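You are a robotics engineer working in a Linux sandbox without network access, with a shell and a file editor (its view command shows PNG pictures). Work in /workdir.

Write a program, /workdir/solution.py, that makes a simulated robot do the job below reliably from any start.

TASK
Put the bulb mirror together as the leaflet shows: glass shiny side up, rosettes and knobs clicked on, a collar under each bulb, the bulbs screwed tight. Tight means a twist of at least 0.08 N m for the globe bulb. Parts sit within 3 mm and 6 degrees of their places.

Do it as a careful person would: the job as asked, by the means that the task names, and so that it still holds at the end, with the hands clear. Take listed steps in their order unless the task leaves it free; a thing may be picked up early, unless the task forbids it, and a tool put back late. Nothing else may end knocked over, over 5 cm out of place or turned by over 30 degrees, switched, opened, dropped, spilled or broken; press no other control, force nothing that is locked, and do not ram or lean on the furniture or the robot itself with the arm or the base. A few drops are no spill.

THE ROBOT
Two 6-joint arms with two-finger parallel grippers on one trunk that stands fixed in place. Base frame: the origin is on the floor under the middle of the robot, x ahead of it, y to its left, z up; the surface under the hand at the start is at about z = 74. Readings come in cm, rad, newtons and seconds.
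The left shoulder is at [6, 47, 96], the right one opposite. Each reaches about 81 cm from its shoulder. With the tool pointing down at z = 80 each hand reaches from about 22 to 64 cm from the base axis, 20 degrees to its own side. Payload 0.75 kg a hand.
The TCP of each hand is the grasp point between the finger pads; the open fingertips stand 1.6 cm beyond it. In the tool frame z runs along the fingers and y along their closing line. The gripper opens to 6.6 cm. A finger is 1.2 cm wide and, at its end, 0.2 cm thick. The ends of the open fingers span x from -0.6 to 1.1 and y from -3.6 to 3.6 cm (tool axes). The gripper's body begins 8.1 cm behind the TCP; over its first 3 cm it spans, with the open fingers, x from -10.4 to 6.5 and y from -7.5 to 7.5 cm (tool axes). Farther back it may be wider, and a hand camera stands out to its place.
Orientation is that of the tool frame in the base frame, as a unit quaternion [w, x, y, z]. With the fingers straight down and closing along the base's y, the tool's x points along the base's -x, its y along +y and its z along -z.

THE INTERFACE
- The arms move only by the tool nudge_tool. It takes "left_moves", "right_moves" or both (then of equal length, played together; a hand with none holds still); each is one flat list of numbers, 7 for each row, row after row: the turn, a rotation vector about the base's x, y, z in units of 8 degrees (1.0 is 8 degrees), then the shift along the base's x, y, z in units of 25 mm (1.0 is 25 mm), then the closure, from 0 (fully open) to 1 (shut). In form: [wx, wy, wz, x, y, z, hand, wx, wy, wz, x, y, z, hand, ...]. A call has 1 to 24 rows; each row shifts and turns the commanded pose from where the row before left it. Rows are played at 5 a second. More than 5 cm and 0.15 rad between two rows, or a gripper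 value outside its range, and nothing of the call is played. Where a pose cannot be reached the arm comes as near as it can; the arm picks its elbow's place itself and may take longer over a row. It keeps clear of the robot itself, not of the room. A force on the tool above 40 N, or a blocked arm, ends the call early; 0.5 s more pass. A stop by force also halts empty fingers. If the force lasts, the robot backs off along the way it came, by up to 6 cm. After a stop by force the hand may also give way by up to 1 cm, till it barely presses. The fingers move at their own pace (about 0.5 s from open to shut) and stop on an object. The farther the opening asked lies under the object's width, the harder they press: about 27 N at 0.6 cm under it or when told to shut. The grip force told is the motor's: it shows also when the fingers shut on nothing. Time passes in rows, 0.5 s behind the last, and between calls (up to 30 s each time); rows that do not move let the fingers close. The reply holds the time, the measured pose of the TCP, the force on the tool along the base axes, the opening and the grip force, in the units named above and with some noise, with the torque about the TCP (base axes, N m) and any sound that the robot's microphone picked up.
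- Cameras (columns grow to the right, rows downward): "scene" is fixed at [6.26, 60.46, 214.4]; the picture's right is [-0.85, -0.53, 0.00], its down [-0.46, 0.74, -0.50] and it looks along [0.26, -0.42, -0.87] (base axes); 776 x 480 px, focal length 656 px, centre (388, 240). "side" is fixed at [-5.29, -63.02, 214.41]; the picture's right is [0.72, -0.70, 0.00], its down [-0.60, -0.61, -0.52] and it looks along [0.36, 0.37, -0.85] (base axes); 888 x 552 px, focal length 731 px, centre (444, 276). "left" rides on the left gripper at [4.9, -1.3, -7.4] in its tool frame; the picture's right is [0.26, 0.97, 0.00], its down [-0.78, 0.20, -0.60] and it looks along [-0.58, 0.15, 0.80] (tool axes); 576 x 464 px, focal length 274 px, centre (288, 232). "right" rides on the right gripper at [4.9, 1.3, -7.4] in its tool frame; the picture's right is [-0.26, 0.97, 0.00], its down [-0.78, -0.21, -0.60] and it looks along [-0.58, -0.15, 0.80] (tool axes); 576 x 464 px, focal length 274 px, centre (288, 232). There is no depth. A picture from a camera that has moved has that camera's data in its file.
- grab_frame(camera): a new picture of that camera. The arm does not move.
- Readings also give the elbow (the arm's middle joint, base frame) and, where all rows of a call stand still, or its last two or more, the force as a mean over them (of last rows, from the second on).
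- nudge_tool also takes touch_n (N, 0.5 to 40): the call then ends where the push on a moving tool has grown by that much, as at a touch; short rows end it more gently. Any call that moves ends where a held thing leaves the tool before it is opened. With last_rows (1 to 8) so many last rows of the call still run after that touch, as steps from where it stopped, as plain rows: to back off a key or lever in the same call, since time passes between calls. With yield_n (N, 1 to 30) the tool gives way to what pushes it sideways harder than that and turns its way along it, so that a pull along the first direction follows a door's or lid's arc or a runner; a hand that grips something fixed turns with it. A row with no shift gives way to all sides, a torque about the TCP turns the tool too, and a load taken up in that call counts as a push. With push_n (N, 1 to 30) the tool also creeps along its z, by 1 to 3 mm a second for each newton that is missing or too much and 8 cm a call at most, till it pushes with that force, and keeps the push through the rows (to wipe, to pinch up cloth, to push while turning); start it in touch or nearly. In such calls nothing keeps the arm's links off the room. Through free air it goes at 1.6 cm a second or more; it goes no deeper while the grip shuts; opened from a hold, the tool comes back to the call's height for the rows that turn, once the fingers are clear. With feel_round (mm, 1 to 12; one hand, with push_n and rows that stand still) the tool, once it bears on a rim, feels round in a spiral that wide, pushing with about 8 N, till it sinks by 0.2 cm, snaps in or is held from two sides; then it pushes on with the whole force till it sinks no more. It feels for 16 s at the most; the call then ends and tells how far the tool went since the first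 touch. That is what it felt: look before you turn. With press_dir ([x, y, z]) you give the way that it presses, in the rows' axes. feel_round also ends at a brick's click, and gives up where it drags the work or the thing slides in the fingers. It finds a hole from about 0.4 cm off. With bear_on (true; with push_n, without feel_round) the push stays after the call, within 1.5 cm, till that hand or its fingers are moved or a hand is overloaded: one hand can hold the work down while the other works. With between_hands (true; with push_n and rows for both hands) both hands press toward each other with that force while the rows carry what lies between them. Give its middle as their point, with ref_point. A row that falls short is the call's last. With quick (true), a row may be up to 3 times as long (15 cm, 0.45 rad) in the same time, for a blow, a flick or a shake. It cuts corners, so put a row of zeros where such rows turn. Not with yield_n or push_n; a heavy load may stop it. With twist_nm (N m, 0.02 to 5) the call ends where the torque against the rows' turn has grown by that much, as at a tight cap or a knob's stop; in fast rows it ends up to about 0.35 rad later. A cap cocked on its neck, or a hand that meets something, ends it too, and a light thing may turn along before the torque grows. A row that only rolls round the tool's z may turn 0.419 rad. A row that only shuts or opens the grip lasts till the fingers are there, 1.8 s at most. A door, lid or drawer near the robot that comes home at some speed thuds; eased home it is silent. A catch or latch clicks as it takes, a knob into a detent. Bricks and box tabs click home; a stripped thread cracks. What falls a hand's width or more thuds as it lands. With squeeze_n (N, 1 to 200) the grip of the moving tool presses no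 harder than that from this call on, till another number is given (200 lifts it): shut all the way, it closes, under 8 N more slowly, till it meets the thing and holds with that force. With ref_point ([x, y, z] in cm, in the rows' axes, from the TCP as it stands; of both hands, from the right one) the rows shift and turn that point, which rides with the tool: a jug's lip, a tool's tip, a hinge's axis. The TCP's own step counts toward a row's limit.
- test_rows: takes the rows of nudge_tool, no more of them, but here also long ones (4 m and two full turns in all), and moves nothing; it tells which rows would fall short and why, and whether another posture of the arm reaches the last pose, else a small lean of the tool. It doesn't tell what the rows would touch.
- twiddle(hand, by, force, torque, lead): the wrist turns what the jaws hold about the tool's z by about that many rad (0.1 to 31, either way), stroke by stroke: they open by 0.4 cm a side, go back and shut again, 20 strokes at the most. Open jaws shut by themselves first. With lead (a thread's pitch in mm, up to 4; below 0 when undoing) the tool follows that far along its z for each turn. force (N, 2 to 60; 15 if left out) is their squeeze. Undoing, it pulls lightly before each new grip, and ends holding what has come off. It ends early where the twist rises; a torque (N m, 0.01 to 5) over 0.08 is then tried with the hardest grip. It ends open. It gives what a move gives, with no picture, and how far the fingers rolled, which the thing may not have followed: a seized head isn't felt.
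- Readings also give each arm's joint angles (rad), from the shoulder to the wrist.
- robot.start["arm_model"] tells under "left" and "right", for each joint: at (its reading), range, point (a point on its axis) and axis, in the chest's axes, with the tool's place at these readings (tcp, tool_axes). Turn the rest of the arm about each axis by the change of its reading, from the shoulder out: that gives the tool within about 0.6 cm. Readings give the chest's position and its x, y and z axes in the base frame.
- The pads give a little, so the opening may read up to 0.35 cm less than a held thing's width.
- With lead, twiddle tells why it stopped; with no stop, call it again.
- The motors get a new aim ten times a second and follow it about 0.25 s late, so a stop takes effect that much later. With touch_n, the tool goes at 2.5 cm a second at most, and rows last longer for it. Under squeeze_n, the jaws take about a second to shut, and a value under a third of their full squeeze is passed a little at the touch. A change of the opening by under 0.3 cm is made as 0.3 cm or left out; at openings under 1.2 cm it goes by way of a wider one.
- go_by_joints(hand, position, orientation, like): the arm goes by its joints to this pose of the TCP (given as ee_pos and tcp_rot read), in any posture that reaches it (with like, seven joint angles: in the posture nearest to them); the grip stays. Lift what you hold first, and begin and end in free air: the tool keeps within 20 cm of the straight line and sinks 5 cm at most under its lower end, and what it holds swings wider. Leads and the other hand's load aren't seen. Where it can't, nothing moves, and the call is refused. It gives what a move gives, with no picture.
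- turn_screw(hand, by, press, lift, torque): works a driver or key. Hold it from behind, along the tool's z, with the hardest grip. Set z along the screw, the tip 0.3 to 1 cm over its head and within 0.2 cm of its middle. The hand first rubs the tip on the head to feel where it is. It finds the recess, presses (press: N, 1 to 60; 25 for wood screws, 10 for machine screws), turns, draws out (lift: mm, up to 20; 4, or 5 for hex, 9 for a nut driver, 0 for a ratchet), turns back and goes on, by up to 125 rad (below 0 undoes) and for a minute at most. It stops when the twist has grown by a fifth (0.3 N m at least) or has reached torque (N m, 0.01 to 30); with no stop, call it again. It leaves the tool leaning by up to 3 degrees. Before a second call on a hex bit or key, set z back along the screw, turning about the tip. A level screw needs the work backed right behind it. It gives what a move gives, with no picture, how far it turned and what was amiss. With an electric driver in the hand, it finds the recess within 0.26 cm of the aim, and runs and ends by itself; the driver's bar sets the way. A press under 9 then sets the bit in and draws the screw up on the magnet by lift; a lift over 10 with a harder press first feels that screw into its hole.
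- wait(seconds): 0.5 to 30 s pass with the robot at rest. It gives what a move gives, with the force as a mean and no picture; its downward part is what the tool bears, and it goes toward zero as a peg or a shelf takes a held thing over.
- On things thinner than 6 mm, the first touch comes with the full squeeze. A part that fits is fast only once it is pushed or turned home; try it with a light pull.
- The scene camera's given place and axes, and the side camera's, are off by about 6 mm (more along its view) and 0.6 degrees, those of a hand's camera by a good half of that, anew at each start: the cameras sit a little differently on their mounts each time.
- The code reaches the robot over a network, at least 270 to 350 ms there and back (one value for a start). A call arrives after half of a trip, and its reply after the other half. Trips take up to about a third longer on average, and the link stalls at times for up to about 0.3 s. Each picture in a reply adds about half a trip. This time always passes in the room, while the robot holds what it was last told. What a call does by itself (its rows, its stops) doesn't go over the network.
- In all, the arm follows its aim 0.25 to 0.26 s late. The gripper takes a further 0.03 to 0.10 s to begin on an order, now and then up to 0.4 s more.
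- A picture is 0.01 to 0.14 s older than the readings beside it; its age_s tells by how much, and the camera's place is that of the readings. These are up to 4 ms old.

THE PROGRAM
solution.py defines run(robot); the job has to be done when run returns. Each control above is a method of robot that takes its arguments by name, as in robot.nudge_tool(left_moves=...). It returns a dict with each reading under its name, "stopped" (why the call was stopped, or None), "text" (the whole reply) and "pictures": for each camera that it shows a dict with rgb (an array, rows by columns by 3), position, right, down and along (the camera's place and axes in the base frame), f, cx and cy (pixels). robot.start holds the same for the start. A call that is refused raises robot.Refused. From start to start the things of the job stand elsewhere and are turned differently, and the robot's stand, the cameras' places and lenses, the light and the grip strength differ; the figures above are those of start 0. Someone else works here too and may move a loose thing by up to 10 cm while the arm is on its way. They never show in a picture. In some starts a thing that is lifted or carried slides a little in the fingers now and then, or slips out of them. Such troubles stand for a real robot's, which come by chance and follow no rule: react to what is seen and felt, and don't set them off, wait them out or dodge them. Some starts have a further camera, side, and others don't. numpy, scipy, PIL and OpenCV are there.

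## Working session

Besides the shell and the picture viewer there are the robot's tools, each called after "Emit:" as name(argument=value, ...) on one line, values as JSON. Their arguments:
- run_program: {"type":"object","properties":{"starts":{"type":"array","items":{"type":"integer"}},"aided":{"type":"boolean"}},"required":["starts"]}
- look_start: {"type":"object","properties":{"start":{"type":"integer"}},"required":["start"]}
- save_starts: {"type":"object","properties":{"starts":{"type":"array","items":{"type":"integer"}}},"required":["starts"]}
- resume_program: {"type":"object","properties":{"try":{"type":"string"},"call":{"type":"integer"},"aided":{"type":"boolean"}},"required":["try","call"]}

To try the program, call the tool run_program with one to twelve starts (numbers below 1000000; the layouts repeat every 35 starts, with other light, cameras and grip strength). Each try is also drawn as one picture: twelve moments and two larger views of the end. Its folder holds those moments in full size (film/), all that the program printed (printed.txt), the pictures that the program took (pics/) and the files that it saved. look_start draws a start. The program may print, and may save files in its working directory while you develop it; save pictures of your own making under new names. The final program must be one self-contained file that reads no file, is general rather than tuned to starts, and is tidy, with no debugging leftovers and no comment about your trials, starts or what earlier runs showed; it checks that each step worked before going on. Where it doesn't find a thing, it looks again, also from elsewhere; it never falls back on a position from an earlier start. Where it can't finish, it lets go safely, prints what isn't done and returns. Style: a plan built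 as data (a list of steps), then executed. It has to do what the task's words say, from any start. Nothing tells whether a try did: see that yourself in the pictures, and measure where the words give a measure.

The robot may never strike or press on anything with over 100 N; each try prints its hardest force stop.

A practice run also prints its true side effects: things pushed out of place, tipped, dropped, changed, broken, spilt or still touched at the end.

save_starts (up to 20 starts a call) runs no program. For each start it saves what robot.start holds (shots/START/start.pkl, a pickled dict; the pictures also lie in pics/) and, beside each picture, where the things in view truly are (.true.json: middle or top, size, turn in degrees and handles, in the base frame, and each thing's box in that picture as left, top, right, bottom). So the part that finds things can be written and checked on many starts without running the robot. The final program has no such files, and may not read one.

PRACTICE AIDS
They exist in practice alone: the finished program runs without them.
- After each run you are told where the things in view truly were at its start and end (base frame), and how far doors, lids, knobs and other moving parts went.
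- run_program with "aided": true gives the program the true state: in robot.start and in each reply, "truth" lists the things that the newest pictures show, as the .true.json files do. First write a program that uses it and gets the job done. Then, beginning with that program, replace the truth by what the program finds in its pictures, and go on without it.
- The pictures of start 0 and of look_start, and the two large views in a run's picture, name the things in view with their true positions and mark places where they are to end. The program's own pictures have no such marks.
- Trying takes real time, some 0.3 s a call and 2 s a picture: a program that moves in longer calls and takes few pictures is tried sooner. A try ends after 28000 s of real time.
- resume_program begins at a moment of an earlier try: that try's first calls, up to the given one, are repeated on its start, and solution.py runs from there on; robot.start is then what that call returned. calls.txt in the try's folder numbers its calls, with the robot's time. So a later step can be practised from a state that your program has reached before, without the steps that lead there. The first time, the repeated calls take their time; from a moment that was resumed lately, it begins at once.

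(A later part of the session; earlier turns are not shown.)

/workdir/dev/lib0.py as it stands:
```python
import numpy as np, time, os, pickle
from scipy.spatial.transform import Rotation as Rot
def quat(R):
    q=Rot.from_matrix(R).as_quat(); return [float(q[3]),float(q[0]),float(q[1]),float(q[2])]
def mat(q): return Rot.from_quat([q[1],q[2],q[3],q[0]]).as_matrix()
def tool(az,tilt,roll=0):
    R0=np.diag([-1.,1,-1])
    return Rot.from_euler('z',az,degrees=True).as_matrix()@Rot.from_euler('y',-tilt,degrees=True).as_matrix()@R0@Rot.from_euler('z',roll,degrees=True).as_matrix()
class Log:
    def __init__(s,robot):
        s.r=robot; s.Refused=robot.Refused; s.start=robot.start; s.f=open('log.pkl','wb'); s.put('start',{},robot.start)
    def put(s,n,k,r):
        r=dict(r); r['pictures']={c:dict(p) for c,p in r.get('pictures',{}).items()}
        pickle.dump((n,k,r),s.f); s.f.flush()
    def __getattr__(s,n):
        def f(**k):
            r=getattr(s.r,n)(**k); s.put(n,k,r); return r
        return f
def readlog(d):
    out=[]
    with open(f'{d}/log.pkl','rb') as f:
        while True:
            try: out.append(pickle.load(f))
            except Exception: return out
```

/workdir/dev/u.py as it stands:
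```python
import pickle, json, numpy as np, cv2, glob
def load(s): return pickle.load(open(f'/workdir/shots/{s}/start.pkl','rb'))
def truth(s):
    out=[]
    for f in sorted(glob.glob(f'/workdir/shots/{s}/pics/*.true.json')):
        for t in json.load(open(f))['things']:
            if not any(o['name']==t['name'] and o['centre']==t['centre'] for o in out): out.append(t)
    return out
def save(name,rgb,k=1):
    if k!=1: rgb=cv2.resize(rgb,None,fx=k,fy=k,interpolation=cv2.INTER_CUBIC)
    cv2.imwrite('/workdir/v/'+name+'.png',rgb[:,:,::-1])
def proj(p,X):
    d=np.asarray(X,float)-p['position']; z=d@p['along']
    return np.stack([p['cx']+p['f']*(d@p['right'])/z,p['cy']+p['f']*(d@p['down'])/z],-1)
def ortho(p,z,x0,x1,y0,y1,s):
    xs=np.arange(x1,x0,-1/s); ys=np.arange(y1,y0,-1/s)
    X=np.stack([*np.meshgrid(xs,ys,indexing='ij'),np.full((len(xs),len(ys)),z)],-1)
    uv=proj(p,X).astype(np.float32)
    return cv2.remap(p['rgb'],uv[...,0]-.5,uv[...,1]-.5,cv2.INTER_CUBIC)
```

Emit:
run_program(starts=[0], aided=true)

```text
start 0: the program ran to its end; ended at 21 s after 18 calls; force stops 0; side effects: none; picture: runs/004_start0/film.png
truly, at the start (base frame, cm): bulb mirror frame middle [45.3, -5.1, 76.8], turned -90.0 degrees; square looking glass middle [51.3, 26.0, 76.8], turned -91.0 degrees; bulb collar middle [37.4, -28.8, 75.9], turned -65.0 degrees; bulb collar middle [40.8, -37.5, 75.9], turned -90.0 degrees; bulb collar middle [42.6, -44.1, 75.9], turned -21.0 degrees; bulb collar middle [28.5, -28.8, 75.6], turned 130.0 degrees; bulb collar middle [29.6, -37.5, 75.9], turned 6.0 degrees; bulb collar middle [32.3, -45.0, 75.9], turned 160.0 degrees; globe bulb middle [52.5, -30.1, 76.5], turned -165.0 degrees; globe bulb middle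 [64.8, -34.5, 75.7], turned -179.0 degrees; globe bulb middle [62.6, -48.1, 76.0], turned 160.0 degrees; globe bulb middle [46.4, -27.2, 76.2], turned -97.0 degrees; globe bulb middle [49.8, -37.5, 78.6], turned -90.0 degrees; globe bulb middle [49.8, -44.1, 78.6], turned -90.0 degrees; corner rosette middle [35.3, 35.7, 75.5], turned -166.0 degrees; corner rosette middle [33.8, 28.3, 75.5], turned -169.0 degrees
truly, at the end (base frame, cm): bulb mirror frame middle [45.3, -5.1, 76.8], turned -90.0 degrees; square looking glass middle [51.3, 26.0, 76.8], turned -91.0 degrees; bulb collar middle [37.4, -28.8, 75.9], turned -65.0 degrees; bulb collar middle [40.8, -37.5, 75.9], turned -90.0 degrees; bulb collar middle [42.6, -44.1, 75.9], turned -21.0 degrees; bulb collar middle [28.5, -28.8, 75.6], turned 130.0 degrees; bulb collar middle [29.6, -37.5, 75.9], turned 6.0 degrees; bulb collar middle [32.3, -45.0, 75.9], turned 160.0 degrees; globe bulb middle [52.5, -30.1, 76.5], turned -165.0 degrees; globe bulb middle [64.8, -34.5, 75.7], turned -179.0 degrees; globe bulb middle [62.6, -48.1, 76.0], turned 160.0 degrees; globe bulb middle [46.4, -27.2, 76.2], turned -97.0 degrees; globe bulb middle [49.8, -37.5, 78.6], turned -90.0 degrees; globe bulb middle [49.8, -44.1, 78.6], turned -90.0 degrees; corner rosette middle [35.3, 35.7, 75.5], turned -166.0 degrees; corner rosette middle [33.8, 28.3, 75.5], turned -169.0 degrees
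left (33, 26, 88) [33.03, 26.21, 87.45] 2.7 1.7
left ['stopped', 'text', 'taken', 'truth', 'pictures'] 2.5
left (32, 24, 80) [31.59, 24.39, 79.69] 4.5 3.2
left ['stopped', 'text', 'taken', 'truth', 'pictures'] 3.9
left (35, 24, 92) [34.43, 24.36, 90.76] 7.0 5.0
left (40, 6, 86) [39.8, 6.95, 84.99] 8.7 6.1
left ['stopped', 'text', 'taken', 'truth', 'pictures'] 6.7
left (32, -1, 84) [31.47, -0.41, 82.98] 10.4 7.4
left ['stopped', 'text', 'taken', 'truth', 'pictures'] 8.2
left (35, 8, 100) [34.93, 7.79, 98.64] 13.9 9.7
right (44, -36, 88) [43.93, -36.26, 87.85] 16.0 11.0
right ['stopped', 'text', 'taken', 'truth', 'pictures'] 11.9
right (40, -8, 108) [40.08, -8.37, 106.86] 18.5 13.1
right ['stopped', 'text', 'taken', 'truth', 'pictures'] 13.9
left ['stopped', 'text', 'taken', 'truth', 'pictures'] 15.0
scene ['stopped', 'text', 'taken', 'truth', 'pictures'] 16.0
side ['stopped', 'text', 'taken', 'truth', 'pictures'] 17.1
refused (48, 0, 102) it found no way there; nothing moved
```

```bash
cd /workdir; cat >> dev/u.py <<'E'
from lib0 import *
def last(): return sorted(glob.glob('/workdir/runs/*'))[-1]
def pics(d,cam=None):
    return [(i,c,p) for i,(n,k,r) in enumerate(readlog(d)) if i for c,p in r['pictures'].items() if cam in (None,c)]
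def sheet(name,ims,cols=3,k=1):
    h=max(i.shape[0] for i in ims); w=max(i.shape[1] for i in ims)
    ims=[np.pad(i,((0,h-i.shape[0]),(0,w-i.shape[1]),(0,0))) for i in ims]
    while len(ims)%cols: ims.append(ims[0]*0)
    save(name,np.vstack([np.hstack(ims[i:i+cols]) for i in range(0,len(ims),cols)]),k)
E
python3 - <<'E'
import sys; sys.path.insert(0,'dev')
from u import *
P=pics(last())
sheet('a',[p['rgb'] for i,c,p in P[:6]],3,1.1)
sheet('b',[P[6][2]['rgb'],P[7][2]['rgb'][100:480,200:700],P[8][2]['rgb'][50:450,150:700]],3,1.1)
E
```

```text
(no output)
```

View /workdir/v/a.png

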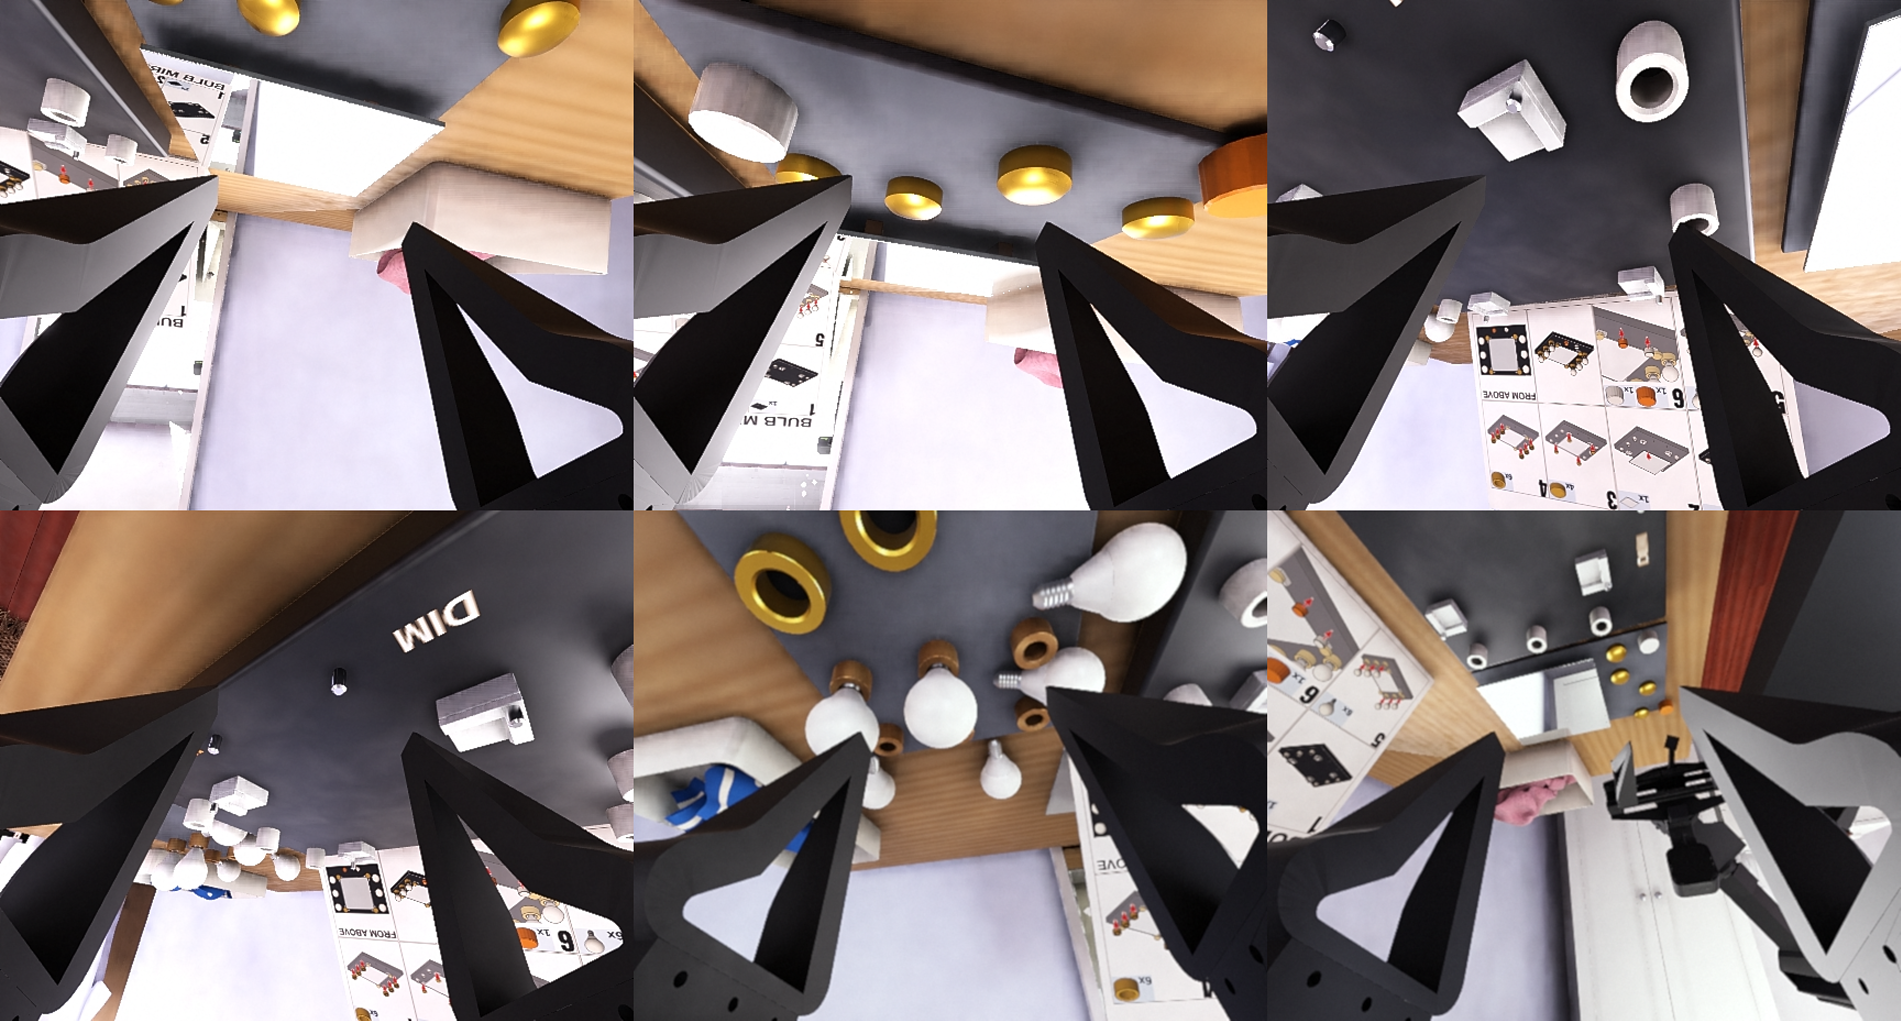

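View /workdir/v/b.png

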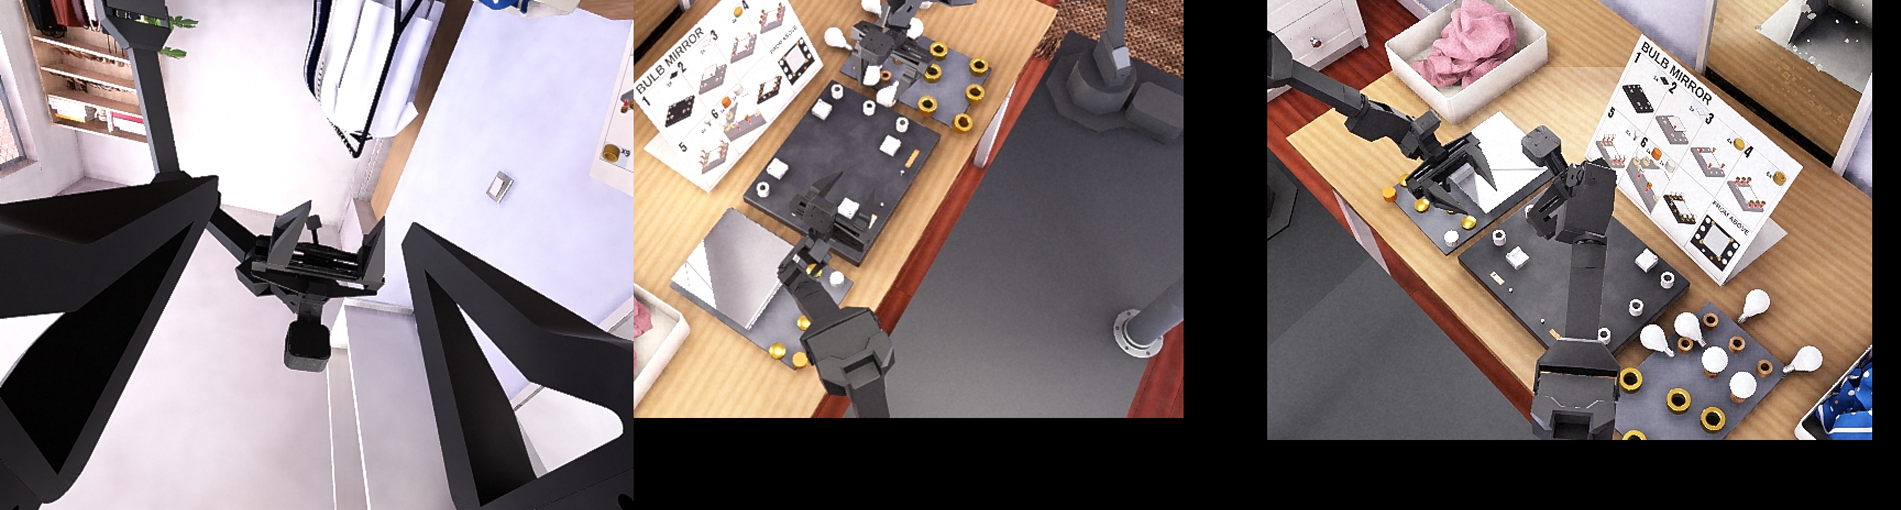

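```bash
cd /workdir; cat > solution.py <<'E'
import sys; sys.path.insert(0,'/workdir/dev')
from lib0 import *
def run(robot):
    robot=Log(robot)
    t0=time.time(); print(t0)
    fr=np.array([t for t in robot.start['truth'] if 'frame' in t['name']][0]['centre']) if isinstance(robot.start['truth'],list) else np.array([t for t in robot.start['truth']['things'] if 'frame' in t['name']][0]['centre'])
    rng=np.random.default_rng(1)
    def go(h,p,R,cams):
        try:
            r=robot.go_by_joints(hand=h,position=[float(v) for v in p],orientation=quat(R))
            for c in cams: r=robot.grab_frame(camera=c)
            return True
        except robot.Refused as e: print('refused',p,e)
    go('right',(25,-55,105),tool(0,0),[])
    for h,s in (('left',1),('right',-1)):
        n=0; sh=np.array([6,47*s,96.])
        while n<26:
            p=np.array([fr[0]+rng.uniform(-14,4),fr[1]+s*rng.uniform(-6,18),rng.uniform(87,102)])
            az=np.degrees(np.arctan2(p[1]-sh[1],p[0]-sh[0]))
            tilt=rng.uniform(-10,30); roll=-az*0+rng.uniform(-25,25)+az*rng.choice([0,1,1])
            R=tool(az+rng.uniform(-15,15),tilt,roll)
            w=p-20*R[:,2]
            if np.linalg.norm(w-sh)>59: continue
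            n+=1; go(h,p,R,[h])
        go(h,(25,55*s,105),tool(0,0),[])
    robot.grab_frame(camera='scene'); robot.grab_frame(camera='side')
    print(time.time())
E
```

```text
(no output)
```

Emit:
run_program(starts=[6,10,20], aided=true)

```text
start 6: the program ran to its end; ended at 124 s after 109 calls; force stops 0; side effects: none; picture: runs/005_start6/film.png
truly, at the start (base frame, cm): bulb mirror frame middle [45.0, 4.3, 76.8], turned -90.0 degrees; square looking glass middle [50.5, 36.3, 76.8], turned -90.0 degrees; bulb collar middle [40.8, -20.9, 75.9], turned -90.0 degrees; bulb collar middle [36.8, -27.5, 75.9], turned -42.0 degrees; bulb collar middle [41.6, -35.3, 75.9], turned 82.0 degrees; bulb collar middle [28.5, -19.8, 75.7], turned 37.0 degrees; bulb collar middle [28.3, -27.1, 75.6], turned 74.0 degrees; bulb collar middle [31.4, -34.9, 75.9], turned 48.0 degrees; globe bulb middle [66.2, -35.5, 75.7], turned -163.0 degrees; globe bulb middle [62.3, -38.3, 75.7], turned -10.0 degrees; globe bulb middle [71.2, -22.4, 75.7], turned -31.0 degrees; globe bulb middle [49.8, -20.9, 78.6], turned -90.0 degrees; globe bulb middle [49.8, -27.5, 78.6], turned -90.0 degrees; globe bulb middle [49.8, -34.1, 78.6], turned -90.0 degrees; corner rosette middle [36.4, 44.6, 75.5], turned 21.0 degrees; corner rosette middle [37.4, 38.9, 75.5], turned -90.0 degrees
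truly, at the end (base frame, cm): bulb mirror frame middle [45.0, 4.3, 76.8], turned -90.0 degrees; square looking glass middle [50.5, 36.3, 76.8], turned -90.0 degrees; bulb collar middle [40.8, -20.9, 75.9], turned -90.0 degrees; bulb collar middle [36.8, -27.5, 75.9], turned -42.0 degrees; bulb collar middle [41.6, -35.3, 75.9], turned 82.0 degrees; bulb collar middle [28.5, -19.8, 75.7], turned 37.0 degrees; bulb collar middle [28.3, -27.1, 75.6], turned 74.0 degrees; bulb collar middle [31.4, -34.9, 75.9], turned 48.0 degrees; globe bulb middle [66.2, -35.5, 75.7], turned -163.0 degrees; globe bulb middle [62.3, -38.3, 75.7], turned -10.0 degrees; globe bulb middle [71.2, -22.4, 75.7], turned -31.0 degrees; globe bulb middle [49.8, -20.9, 78.6], turned -90.0 degrees; globe bulb middle [49.8, -27.5, 78.6], turned -90.0 degrees; globe bulb middle [49.8, -34.1, 78.6], turned -90.0 degrees; corner rosette middle [36.4, 44.6, 75.5], turned 21.0 degrees; corner rosette middle [37.4, 38.9, 75.5], turned -90.0 degrees
1798230429.199873
1798230536.4687274

start 10: the program ran to its end; ended at 121 s after 109 calls; force stops 0; side effects: none; picture: runs/005_start10/film.png
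truly, at the start (base frame, cm): bulb mirror frame middle [45.0, 4.3, 76.8], turned -90.0 degrees; square looking glass middle [50.5, 36.3, 76.8], turned -90.0 degrees; bulb collar middle [40.4, -20.7, 75.9], turned -91.0 degrees; bulb collar middle [42.2, -27.0, 75.9], turned 35.0 degrees; bulb collar middle [40.2, -33.9, 75.9], turned -91.0 degrees; bulb collar middle [30.0, -18.7, 75.9], turned -8.0 degrees; bulb collar middle [33.3, -27.3, 75.9], turned -91.0 degrees; bulb collar middle [34.4, -38.0, 75.7], turned 168.0 degrees; globe bulb middle [65.5, -22.4, 75.7], turned -131.0 degrees; globe bulb middle [68.2, -32.8, 75.7], turned -48.0 degrees; globe bulb middle [53.4, -42.5, 75.7], turned 172.0 degrees; globe bulb middle [48.2, -17.8, 76.5], turned 3.0 degrees; globe bulb middle [49.3, -27.4, 78.6], turned -91.0 degrees; globe bulb middle [45.8, -38.3, 76.3], turned -119.0 degrees; corner rosette middle [37.4, 44.2, 75.5], turned -90.0 degrees; corner rosette middle [37.4, 38.9, 75.5], turned -90.0 degrees
truly, at the end (base frame, cm): bulb mirror frame middle [45.0, 4.3, 76.8], turned -90.0 degrees; square looking glass middle [50.5, 36.3, 76.8], turned -90.0 degrees; bulb collar middle [40.4, -20.7, 75.9], turned -91.0 degrees; bulb collar middle [42.2, -27.0, 75.9], turned 35.0 degrees; bulb collar middle [40.2, -33.9, 75.9], turned -91.0 degrees; bulb collar middle [30.0, -18.7, 75.9], turned -8.0 degrees; bulb collar middle [33.3, -27.3, 75.9], turned -91.0 degrees; bulb collar middle [34.4, -38.0, 75.7], turned 168.0 degrees; globe bulb middle [65.5, -22.4, 75.7], turned -131.0 degrees; globe bulb middle [68.2, -32.8, 75.7], turned -48.0 degrees; globe bulb middle [53.4, -42.5, 75.7], turned 172.0 degrees; globe bulb middle [48.2, -17.8, 76.5],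 turned 3.0 degrees; globe bulb middle [49.3, -27.4, 78.6], turned -91.0 degrees; globe bulb middle [45.8, -38.3, 76.3], turned -119.0 degrees; corner rosette middle [37.4, 44.2, 75.5], turned -90.0 degrees; corner rosette middle [37.4, 38.9, 75.5], turned -90.0 degrees
1798230436.1061237
1798230543.0630784

start 20: the program ran to its end; ended at 128 s after 109 calls; force stops 0; side effects: none; picture: runs/005_start20/film.png
truly, at the start (base frame, cm): bulb mirror frame middle [45.0, 4.3, 76.8], turned -90.0 degrees; square looking glass middle [50.5, 36.3, 76.8], turned -90.0 degrees; bulb collar middle [39.9, -18.1, 75.9], turned 135.0 degrees; bulb collar middle [41.5, -25.2, 75.9], turned 117.0 degrees; bulb collar middle [43.4, -35.6, 75.9], turned -118.0 degrees; bulb collar middle [33.4, -18.2, 75.9], turned -94.0 degrees; bulb collar middle [33.8, -27.5, 75.9], turned -90.0 degrees; bulb collar middle [29.4, -38.6, 75.6], turned 36.0 degrees; globe bulb middle [70.3, -39.0, 75.7], turned 1.0 degrees; globe bulb middle [71.5, -25.0, 75.7], turned -13.0 degrees; globe bulb middle [57.9, -24.9, 78.6], turned -99.0 degrees; globe bulb middle [49.8, -20.9, 78.6], turned -90.0 degrees; globe bulb middle [49.8, -27.5, 78.6], turned -90.0 degrees; globe bulb middle [49.8, -34.1, 78.6], turned -90.0 degrees; corner rosette middle [37.4, 44.2, 75.5], turned -90.0 degrees; corner rosette middle [37.4, 38.9, 75.5], turned -90.0 degrees
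truly, at the end (base frame, cm): bulb mirror frame middle [45.0, 4.3, 76.8], turned -90.0 degrees; square looking glass middle [50.5, 36.3, 76.8], turned -90.0 degrees; bulb collar middle [39.9, -18.1, 75.9], turned 135.0 degrees; bulb collar middle [41.5, -25.2, 75.9], turned 117.0 degrees; bulb collar middle [43.4, -35.6, 75.9], turned -118.0 degrees; bulb collar middle [33.4, -18.2, 75.9], turned -94.0 degrees; bulb collar middle [33.8, -27.5, 75.9], turned -90.0 degrees; bulb collar middle [29.4, -38.6, 75.6], turned 36.0 degrees; globe bulb middle [70.3, -39.0, 75.7], turned 1.0 degrees; globe bulb middle [71.5, -25.0, 75.7], turned -13.0 degrees; globe bulb middle [57.9, -24.9, 78.6], turned -99.0 degrees; globe bulb middle [49.8, -20.9, 78.6], turned -90.0 degrees; globe bulb middle [49.8, -27.5, 78.6], turned -90.0 degrees; globe bulb middle [49.8, -34.1, 78.6], turned -90.0 degrees; corner rosette middle [37.4, 44.2, 75.5], turned -90.0 degrees; corner rosette middle [37.4, 38.9, 75.5], turned -90.0 degrees
1798230428.5102787
1798230538.7005749
```

```bash
cd /workdir; tail -n 5 runs/00[5-7]*/printed.txt
```

```text
==> runs/005_start10/printed.txt <==
1798230436.1061237
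1798230543.0630784

==> runs/005_start20/printed.txt <==
1798230428.5102787
1798230538.7005749

==> runs/005_start6/printed.txt <==
1798230429.199873
1798230536.4687274
```

```bash
cd /workdir; python3 - <<'E'
import sys; sys.path.insert(0,'dev')
from u import *
P=pics('runs/005_start6')
sheet('a',[p['rgb'] for i,c,p in P[:12]],4,.8)
L=readlog('runs/005_start6'); print(L[3][2]['truth'][:1] if isinstance(L[3][2]['truth'],list) else L[3][2]['truth'].keys(), L[3][2]['taken'])
E
```

```text
[{'name': 'bulb mirror frame', 'centre': [45.0, 4.3, 76.8], 'size': [36.0, 29.0, 5.6], 'yaw': -90.0, 'tilt': 0, 'foot_top_z': [74.0, 79.6]}] 
```

View /workdir/v/a.png

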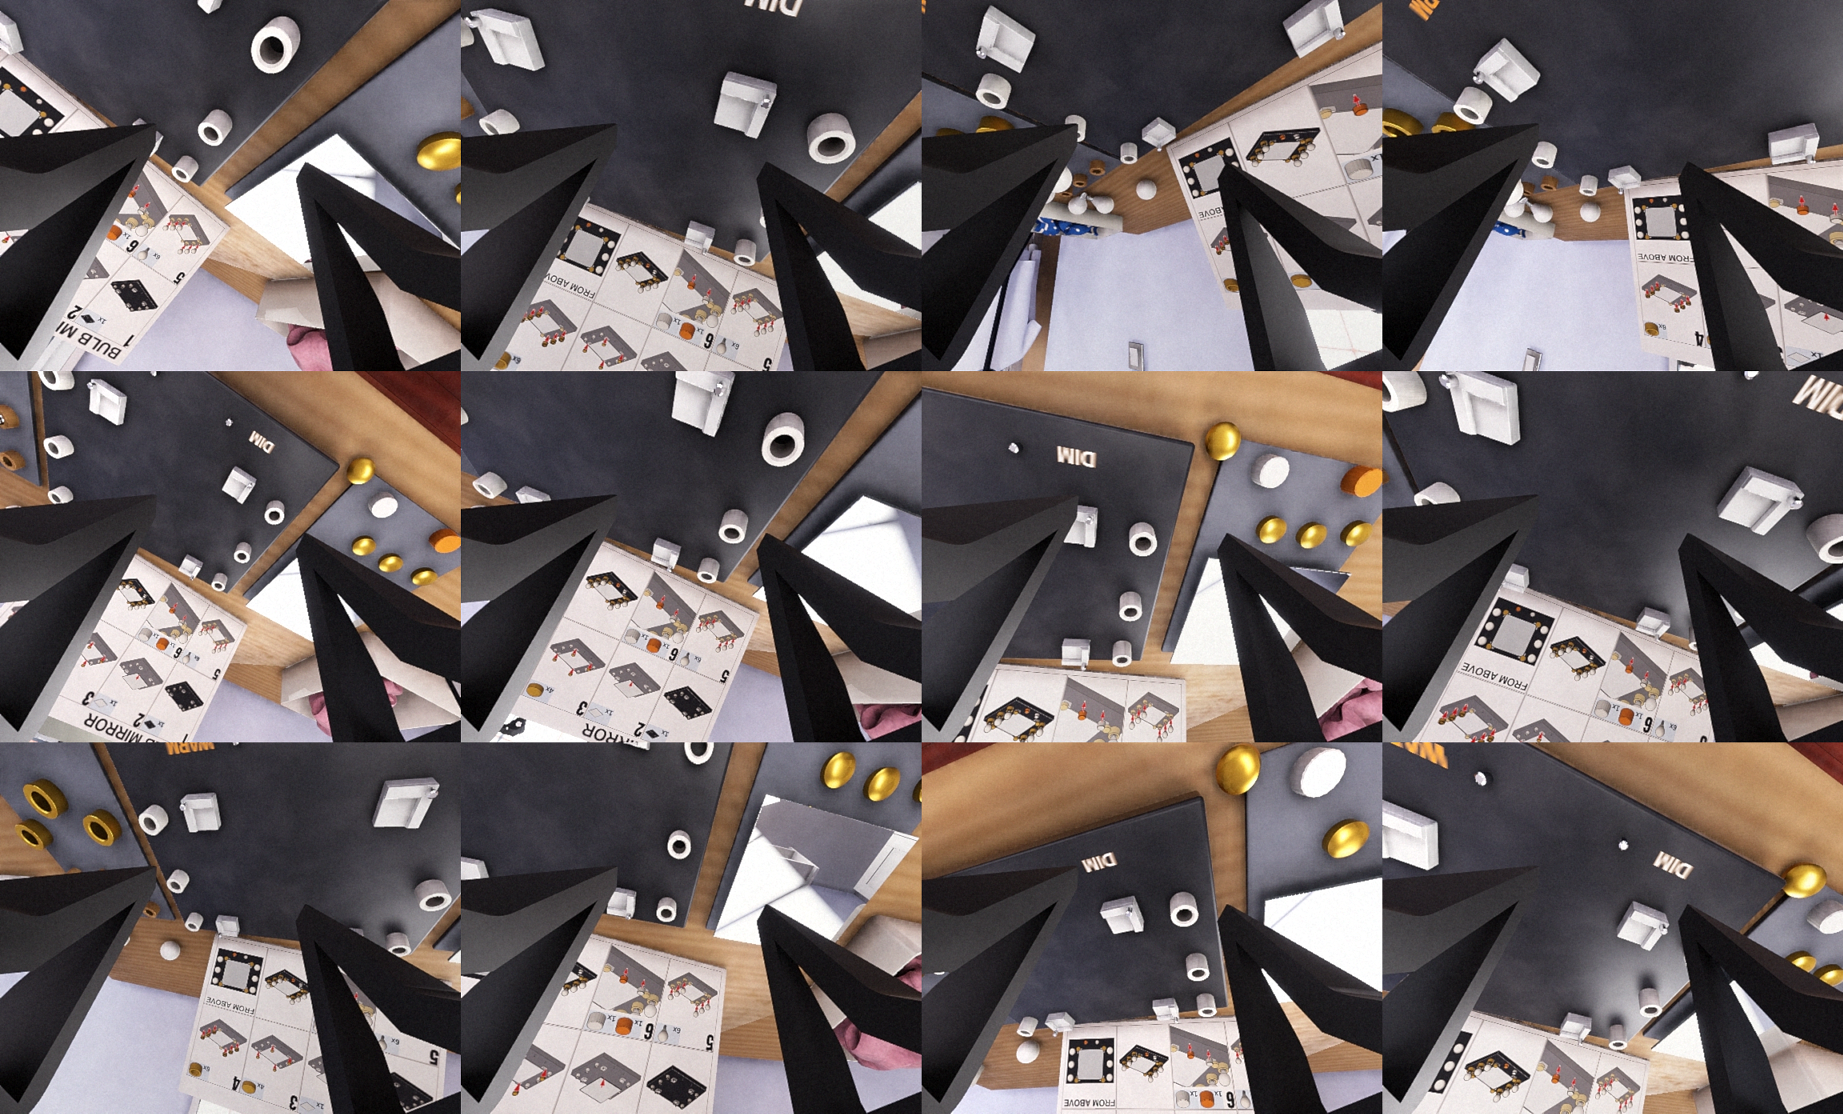

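```bash
cd /workdir; python3 - <<'E'
import sys; sys.path.insert(0,'dev')
from u import *
P=pics('runs/004_start0')
z=lambda im,k: cv2.resize(im,None,fx=k,fy=k,interpolation=cv2.INTER_CUBIC)
Q=pics('runs/005_start6')
sheet('a',[z(P[2][2]['rgb'][0:160,20:400],4)[:,:1520], np.hstack([z(P[3][2]['rgb'][120:240,250:540],4)[:480,:1160],np.pad(z(P[3][2]['rgb'][230:290,140:230],4),((0,240),(0,0),(0,0)))])],1)
p=Q[-2][2]; q=Q[-1][2]
def grid(im):
    im=im.copy()
    for k in range(-15,20,5):
        cv2.line(im,(0,int((17-k)*20)),(12,int((17-k)*20)),(255,0,0),1); cv2.putText(im,str(k),(14,int((17-k)*20)),0,.4,(255,0,0))
        cv2.line(im,(int((20-k)*20),0),(int((20-k)*20),12),(255,0,0),1); cv2.putText(im,str(k),(int((20-k)*20),24),0,.4,(255,0,0))
    return im
sheet('b',[grid(ortho(p,79,28,62,-15.7,24.3,20)),grid(ortho(q,79,28,62,-15.7,24.3,20))],2)
E
```

```text
(no output)
```

View /workdir/v/a.png

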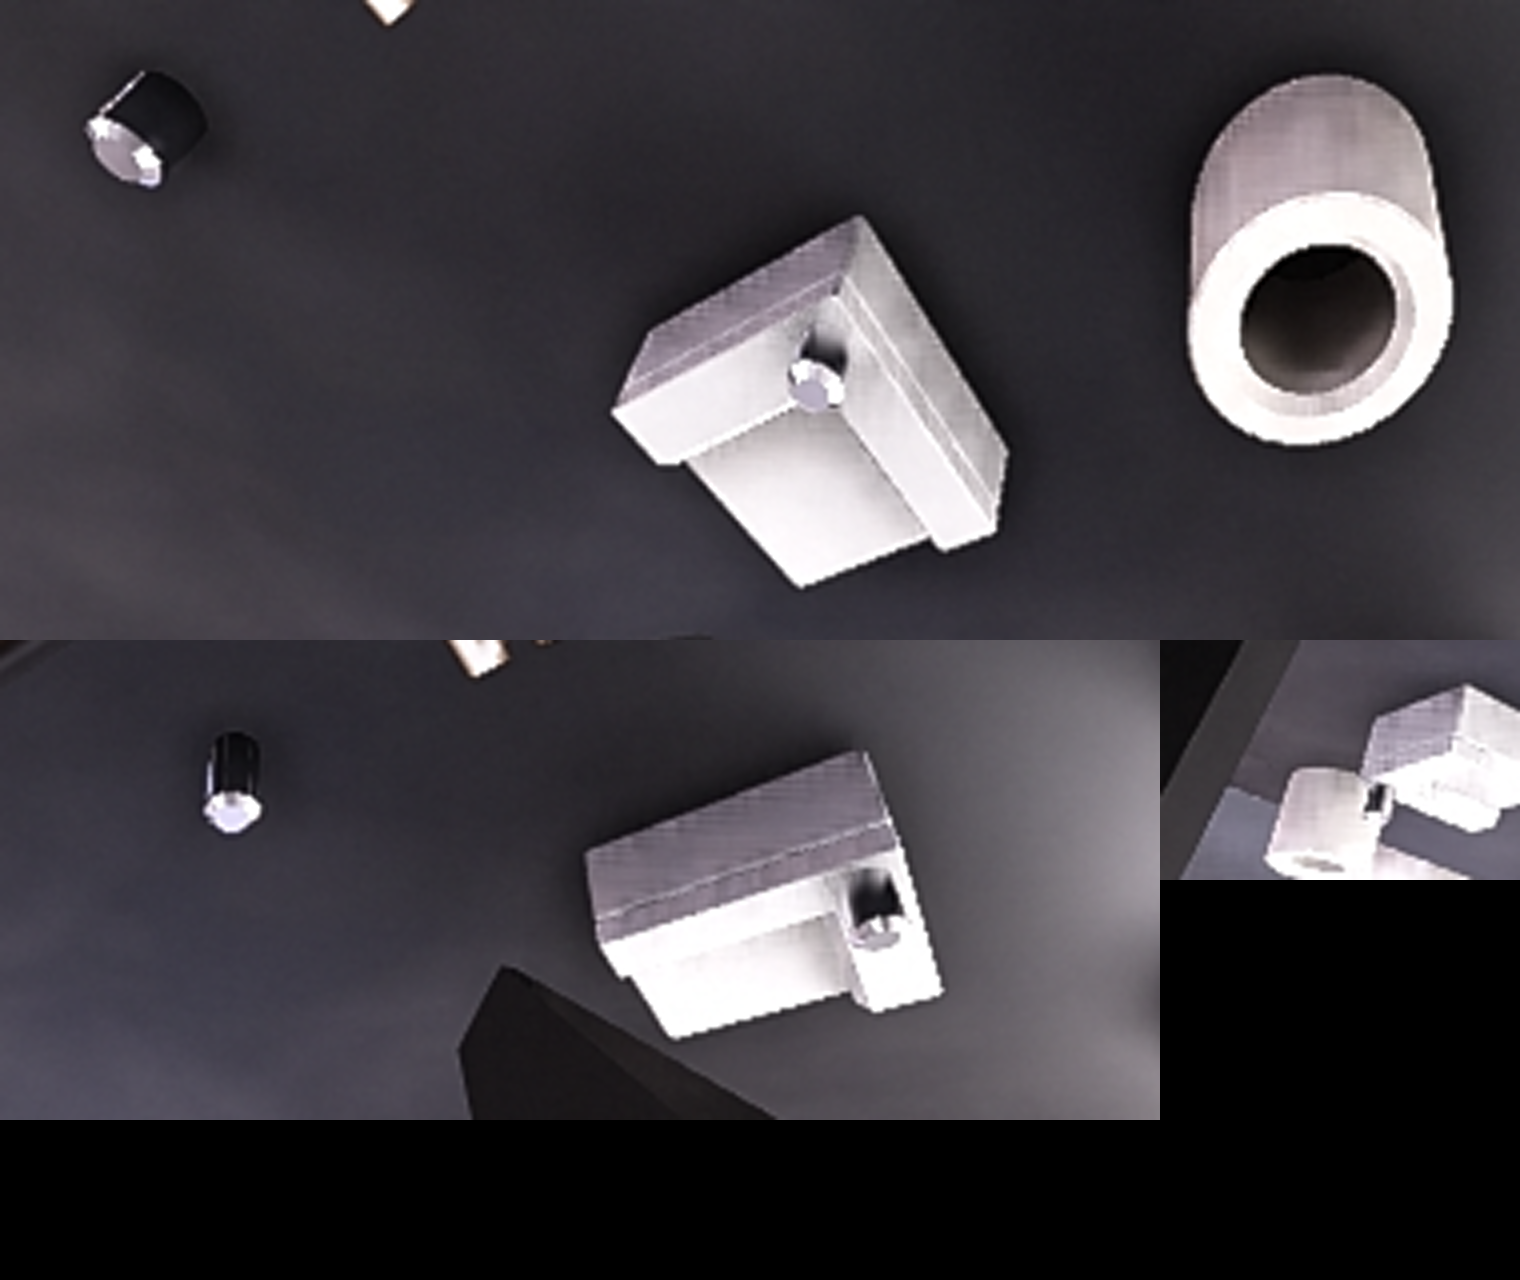

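View /workdir/v/b.png

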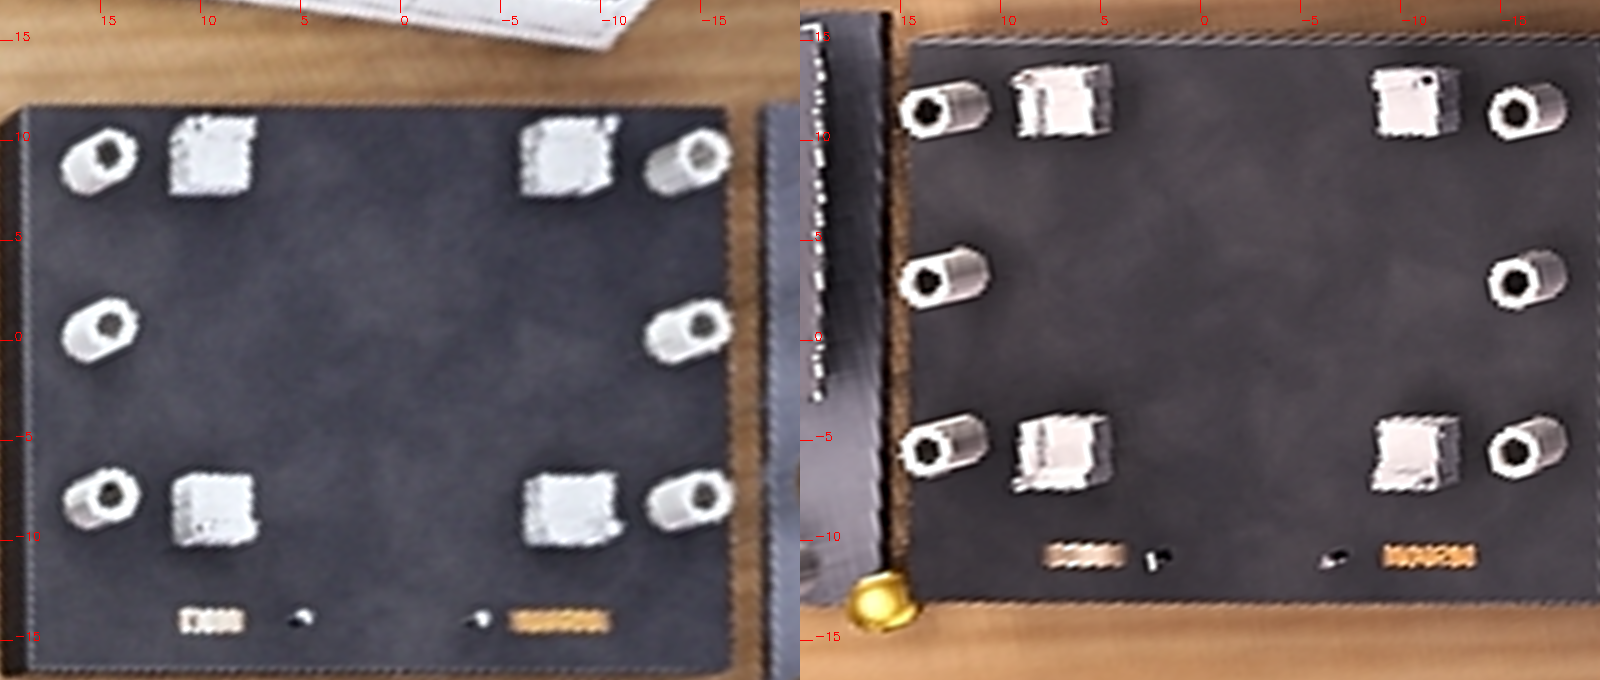

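```bash
cd /workdir; python3 - <<'E'
import sys; sys.path.insert(0,'dev')
from u import *
np.set_printoptions(precision=3,suppress=True)
for s in range(0,35,6):
    d=load(s)
    for h in ('left','right'):
        p=d['pictures'][h]; R=mat(d[h+'_tcp_rot'])
        print(s,h,R.T@(p['position']-d[h+'_ee_pos']),R.T@p['right'],R.T@p['along'],p['f'],p['cx'])
for h in ('left','right'):
    ims=[load(s)['pictures'][h]['rgb'][130:260,150:430] for s in range(0,35,4)]
    ims=[cv2.resize(i,None,fx=2,fy=2) for i in ims]
    for i in ims:
        for x in range(0,560,40): i[::4,x]=(255,0,0)
        for y in range(0,260,40): i[y,::4]=(255,0,0)
    sheet('f'+h,ims,3)
E
```

```text
0 left [ 4.874 -1.285 -7.447] [ 0.256  0.967 -0.003] [-0.577  0.155  0.802] 274.0 288.0
0 right [ 4.898  1.245 -7.366] [-0.256  0.967 -0.001] [-0.577 -0.152  0.803] 274.0 288.0
6 left [ 4.856 -1.305 -7.437] [ 0.255  0.967 -0.003] [-0.577  0.155  0.802] 274.0 288.0
6 right [ 4.836  1.25  -7.364] [-0.257  0.967 -0.001] [-0.576 -0.153  0.803] 274.0 288.0
12 left [ 4.869 -1.24  -7.458] [ 0.256  0.967 -0.001] [-0.577  0.153  0.802] 274.0 288.0
12 right [ 4.893  1.31  -7.369] [-0.258  0.966  0.001] [-0.576 -0.155  0.802] 274.0 288.0
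18 left [ 4.892 -1.28  -7.464] [ 0.257  0.966 -0.002] [-0.578  0.155  0.801] 274.0 288.0
18 right [ 4.906  1.321 -7.379] [-0.255  0.967 -0.003] [-0.577 -0.15   0.803] 274.0 288.0
24 left [ 4.859 -1.295 -7.456] [ 0.256  0.967 -0.001] [-0.577  0.154  0.802] 274.0 288.0
24 right [ 4.828  1.311 -7.385] [-0.257  0.967 -0.001] [-0.578 -0.153  0.802] 274.0 288.0
30 left [ 4.869 -1.32  -7.479] [ 0.255  0.967 -0.003] [-0.574  0.154  0.804] 274.0 288.0
30 right [ 4.858  1.222 -7.323] [-0.257  0.967 -0.001] [-0.574 -0.152  0.804] 274.0 288.0
```

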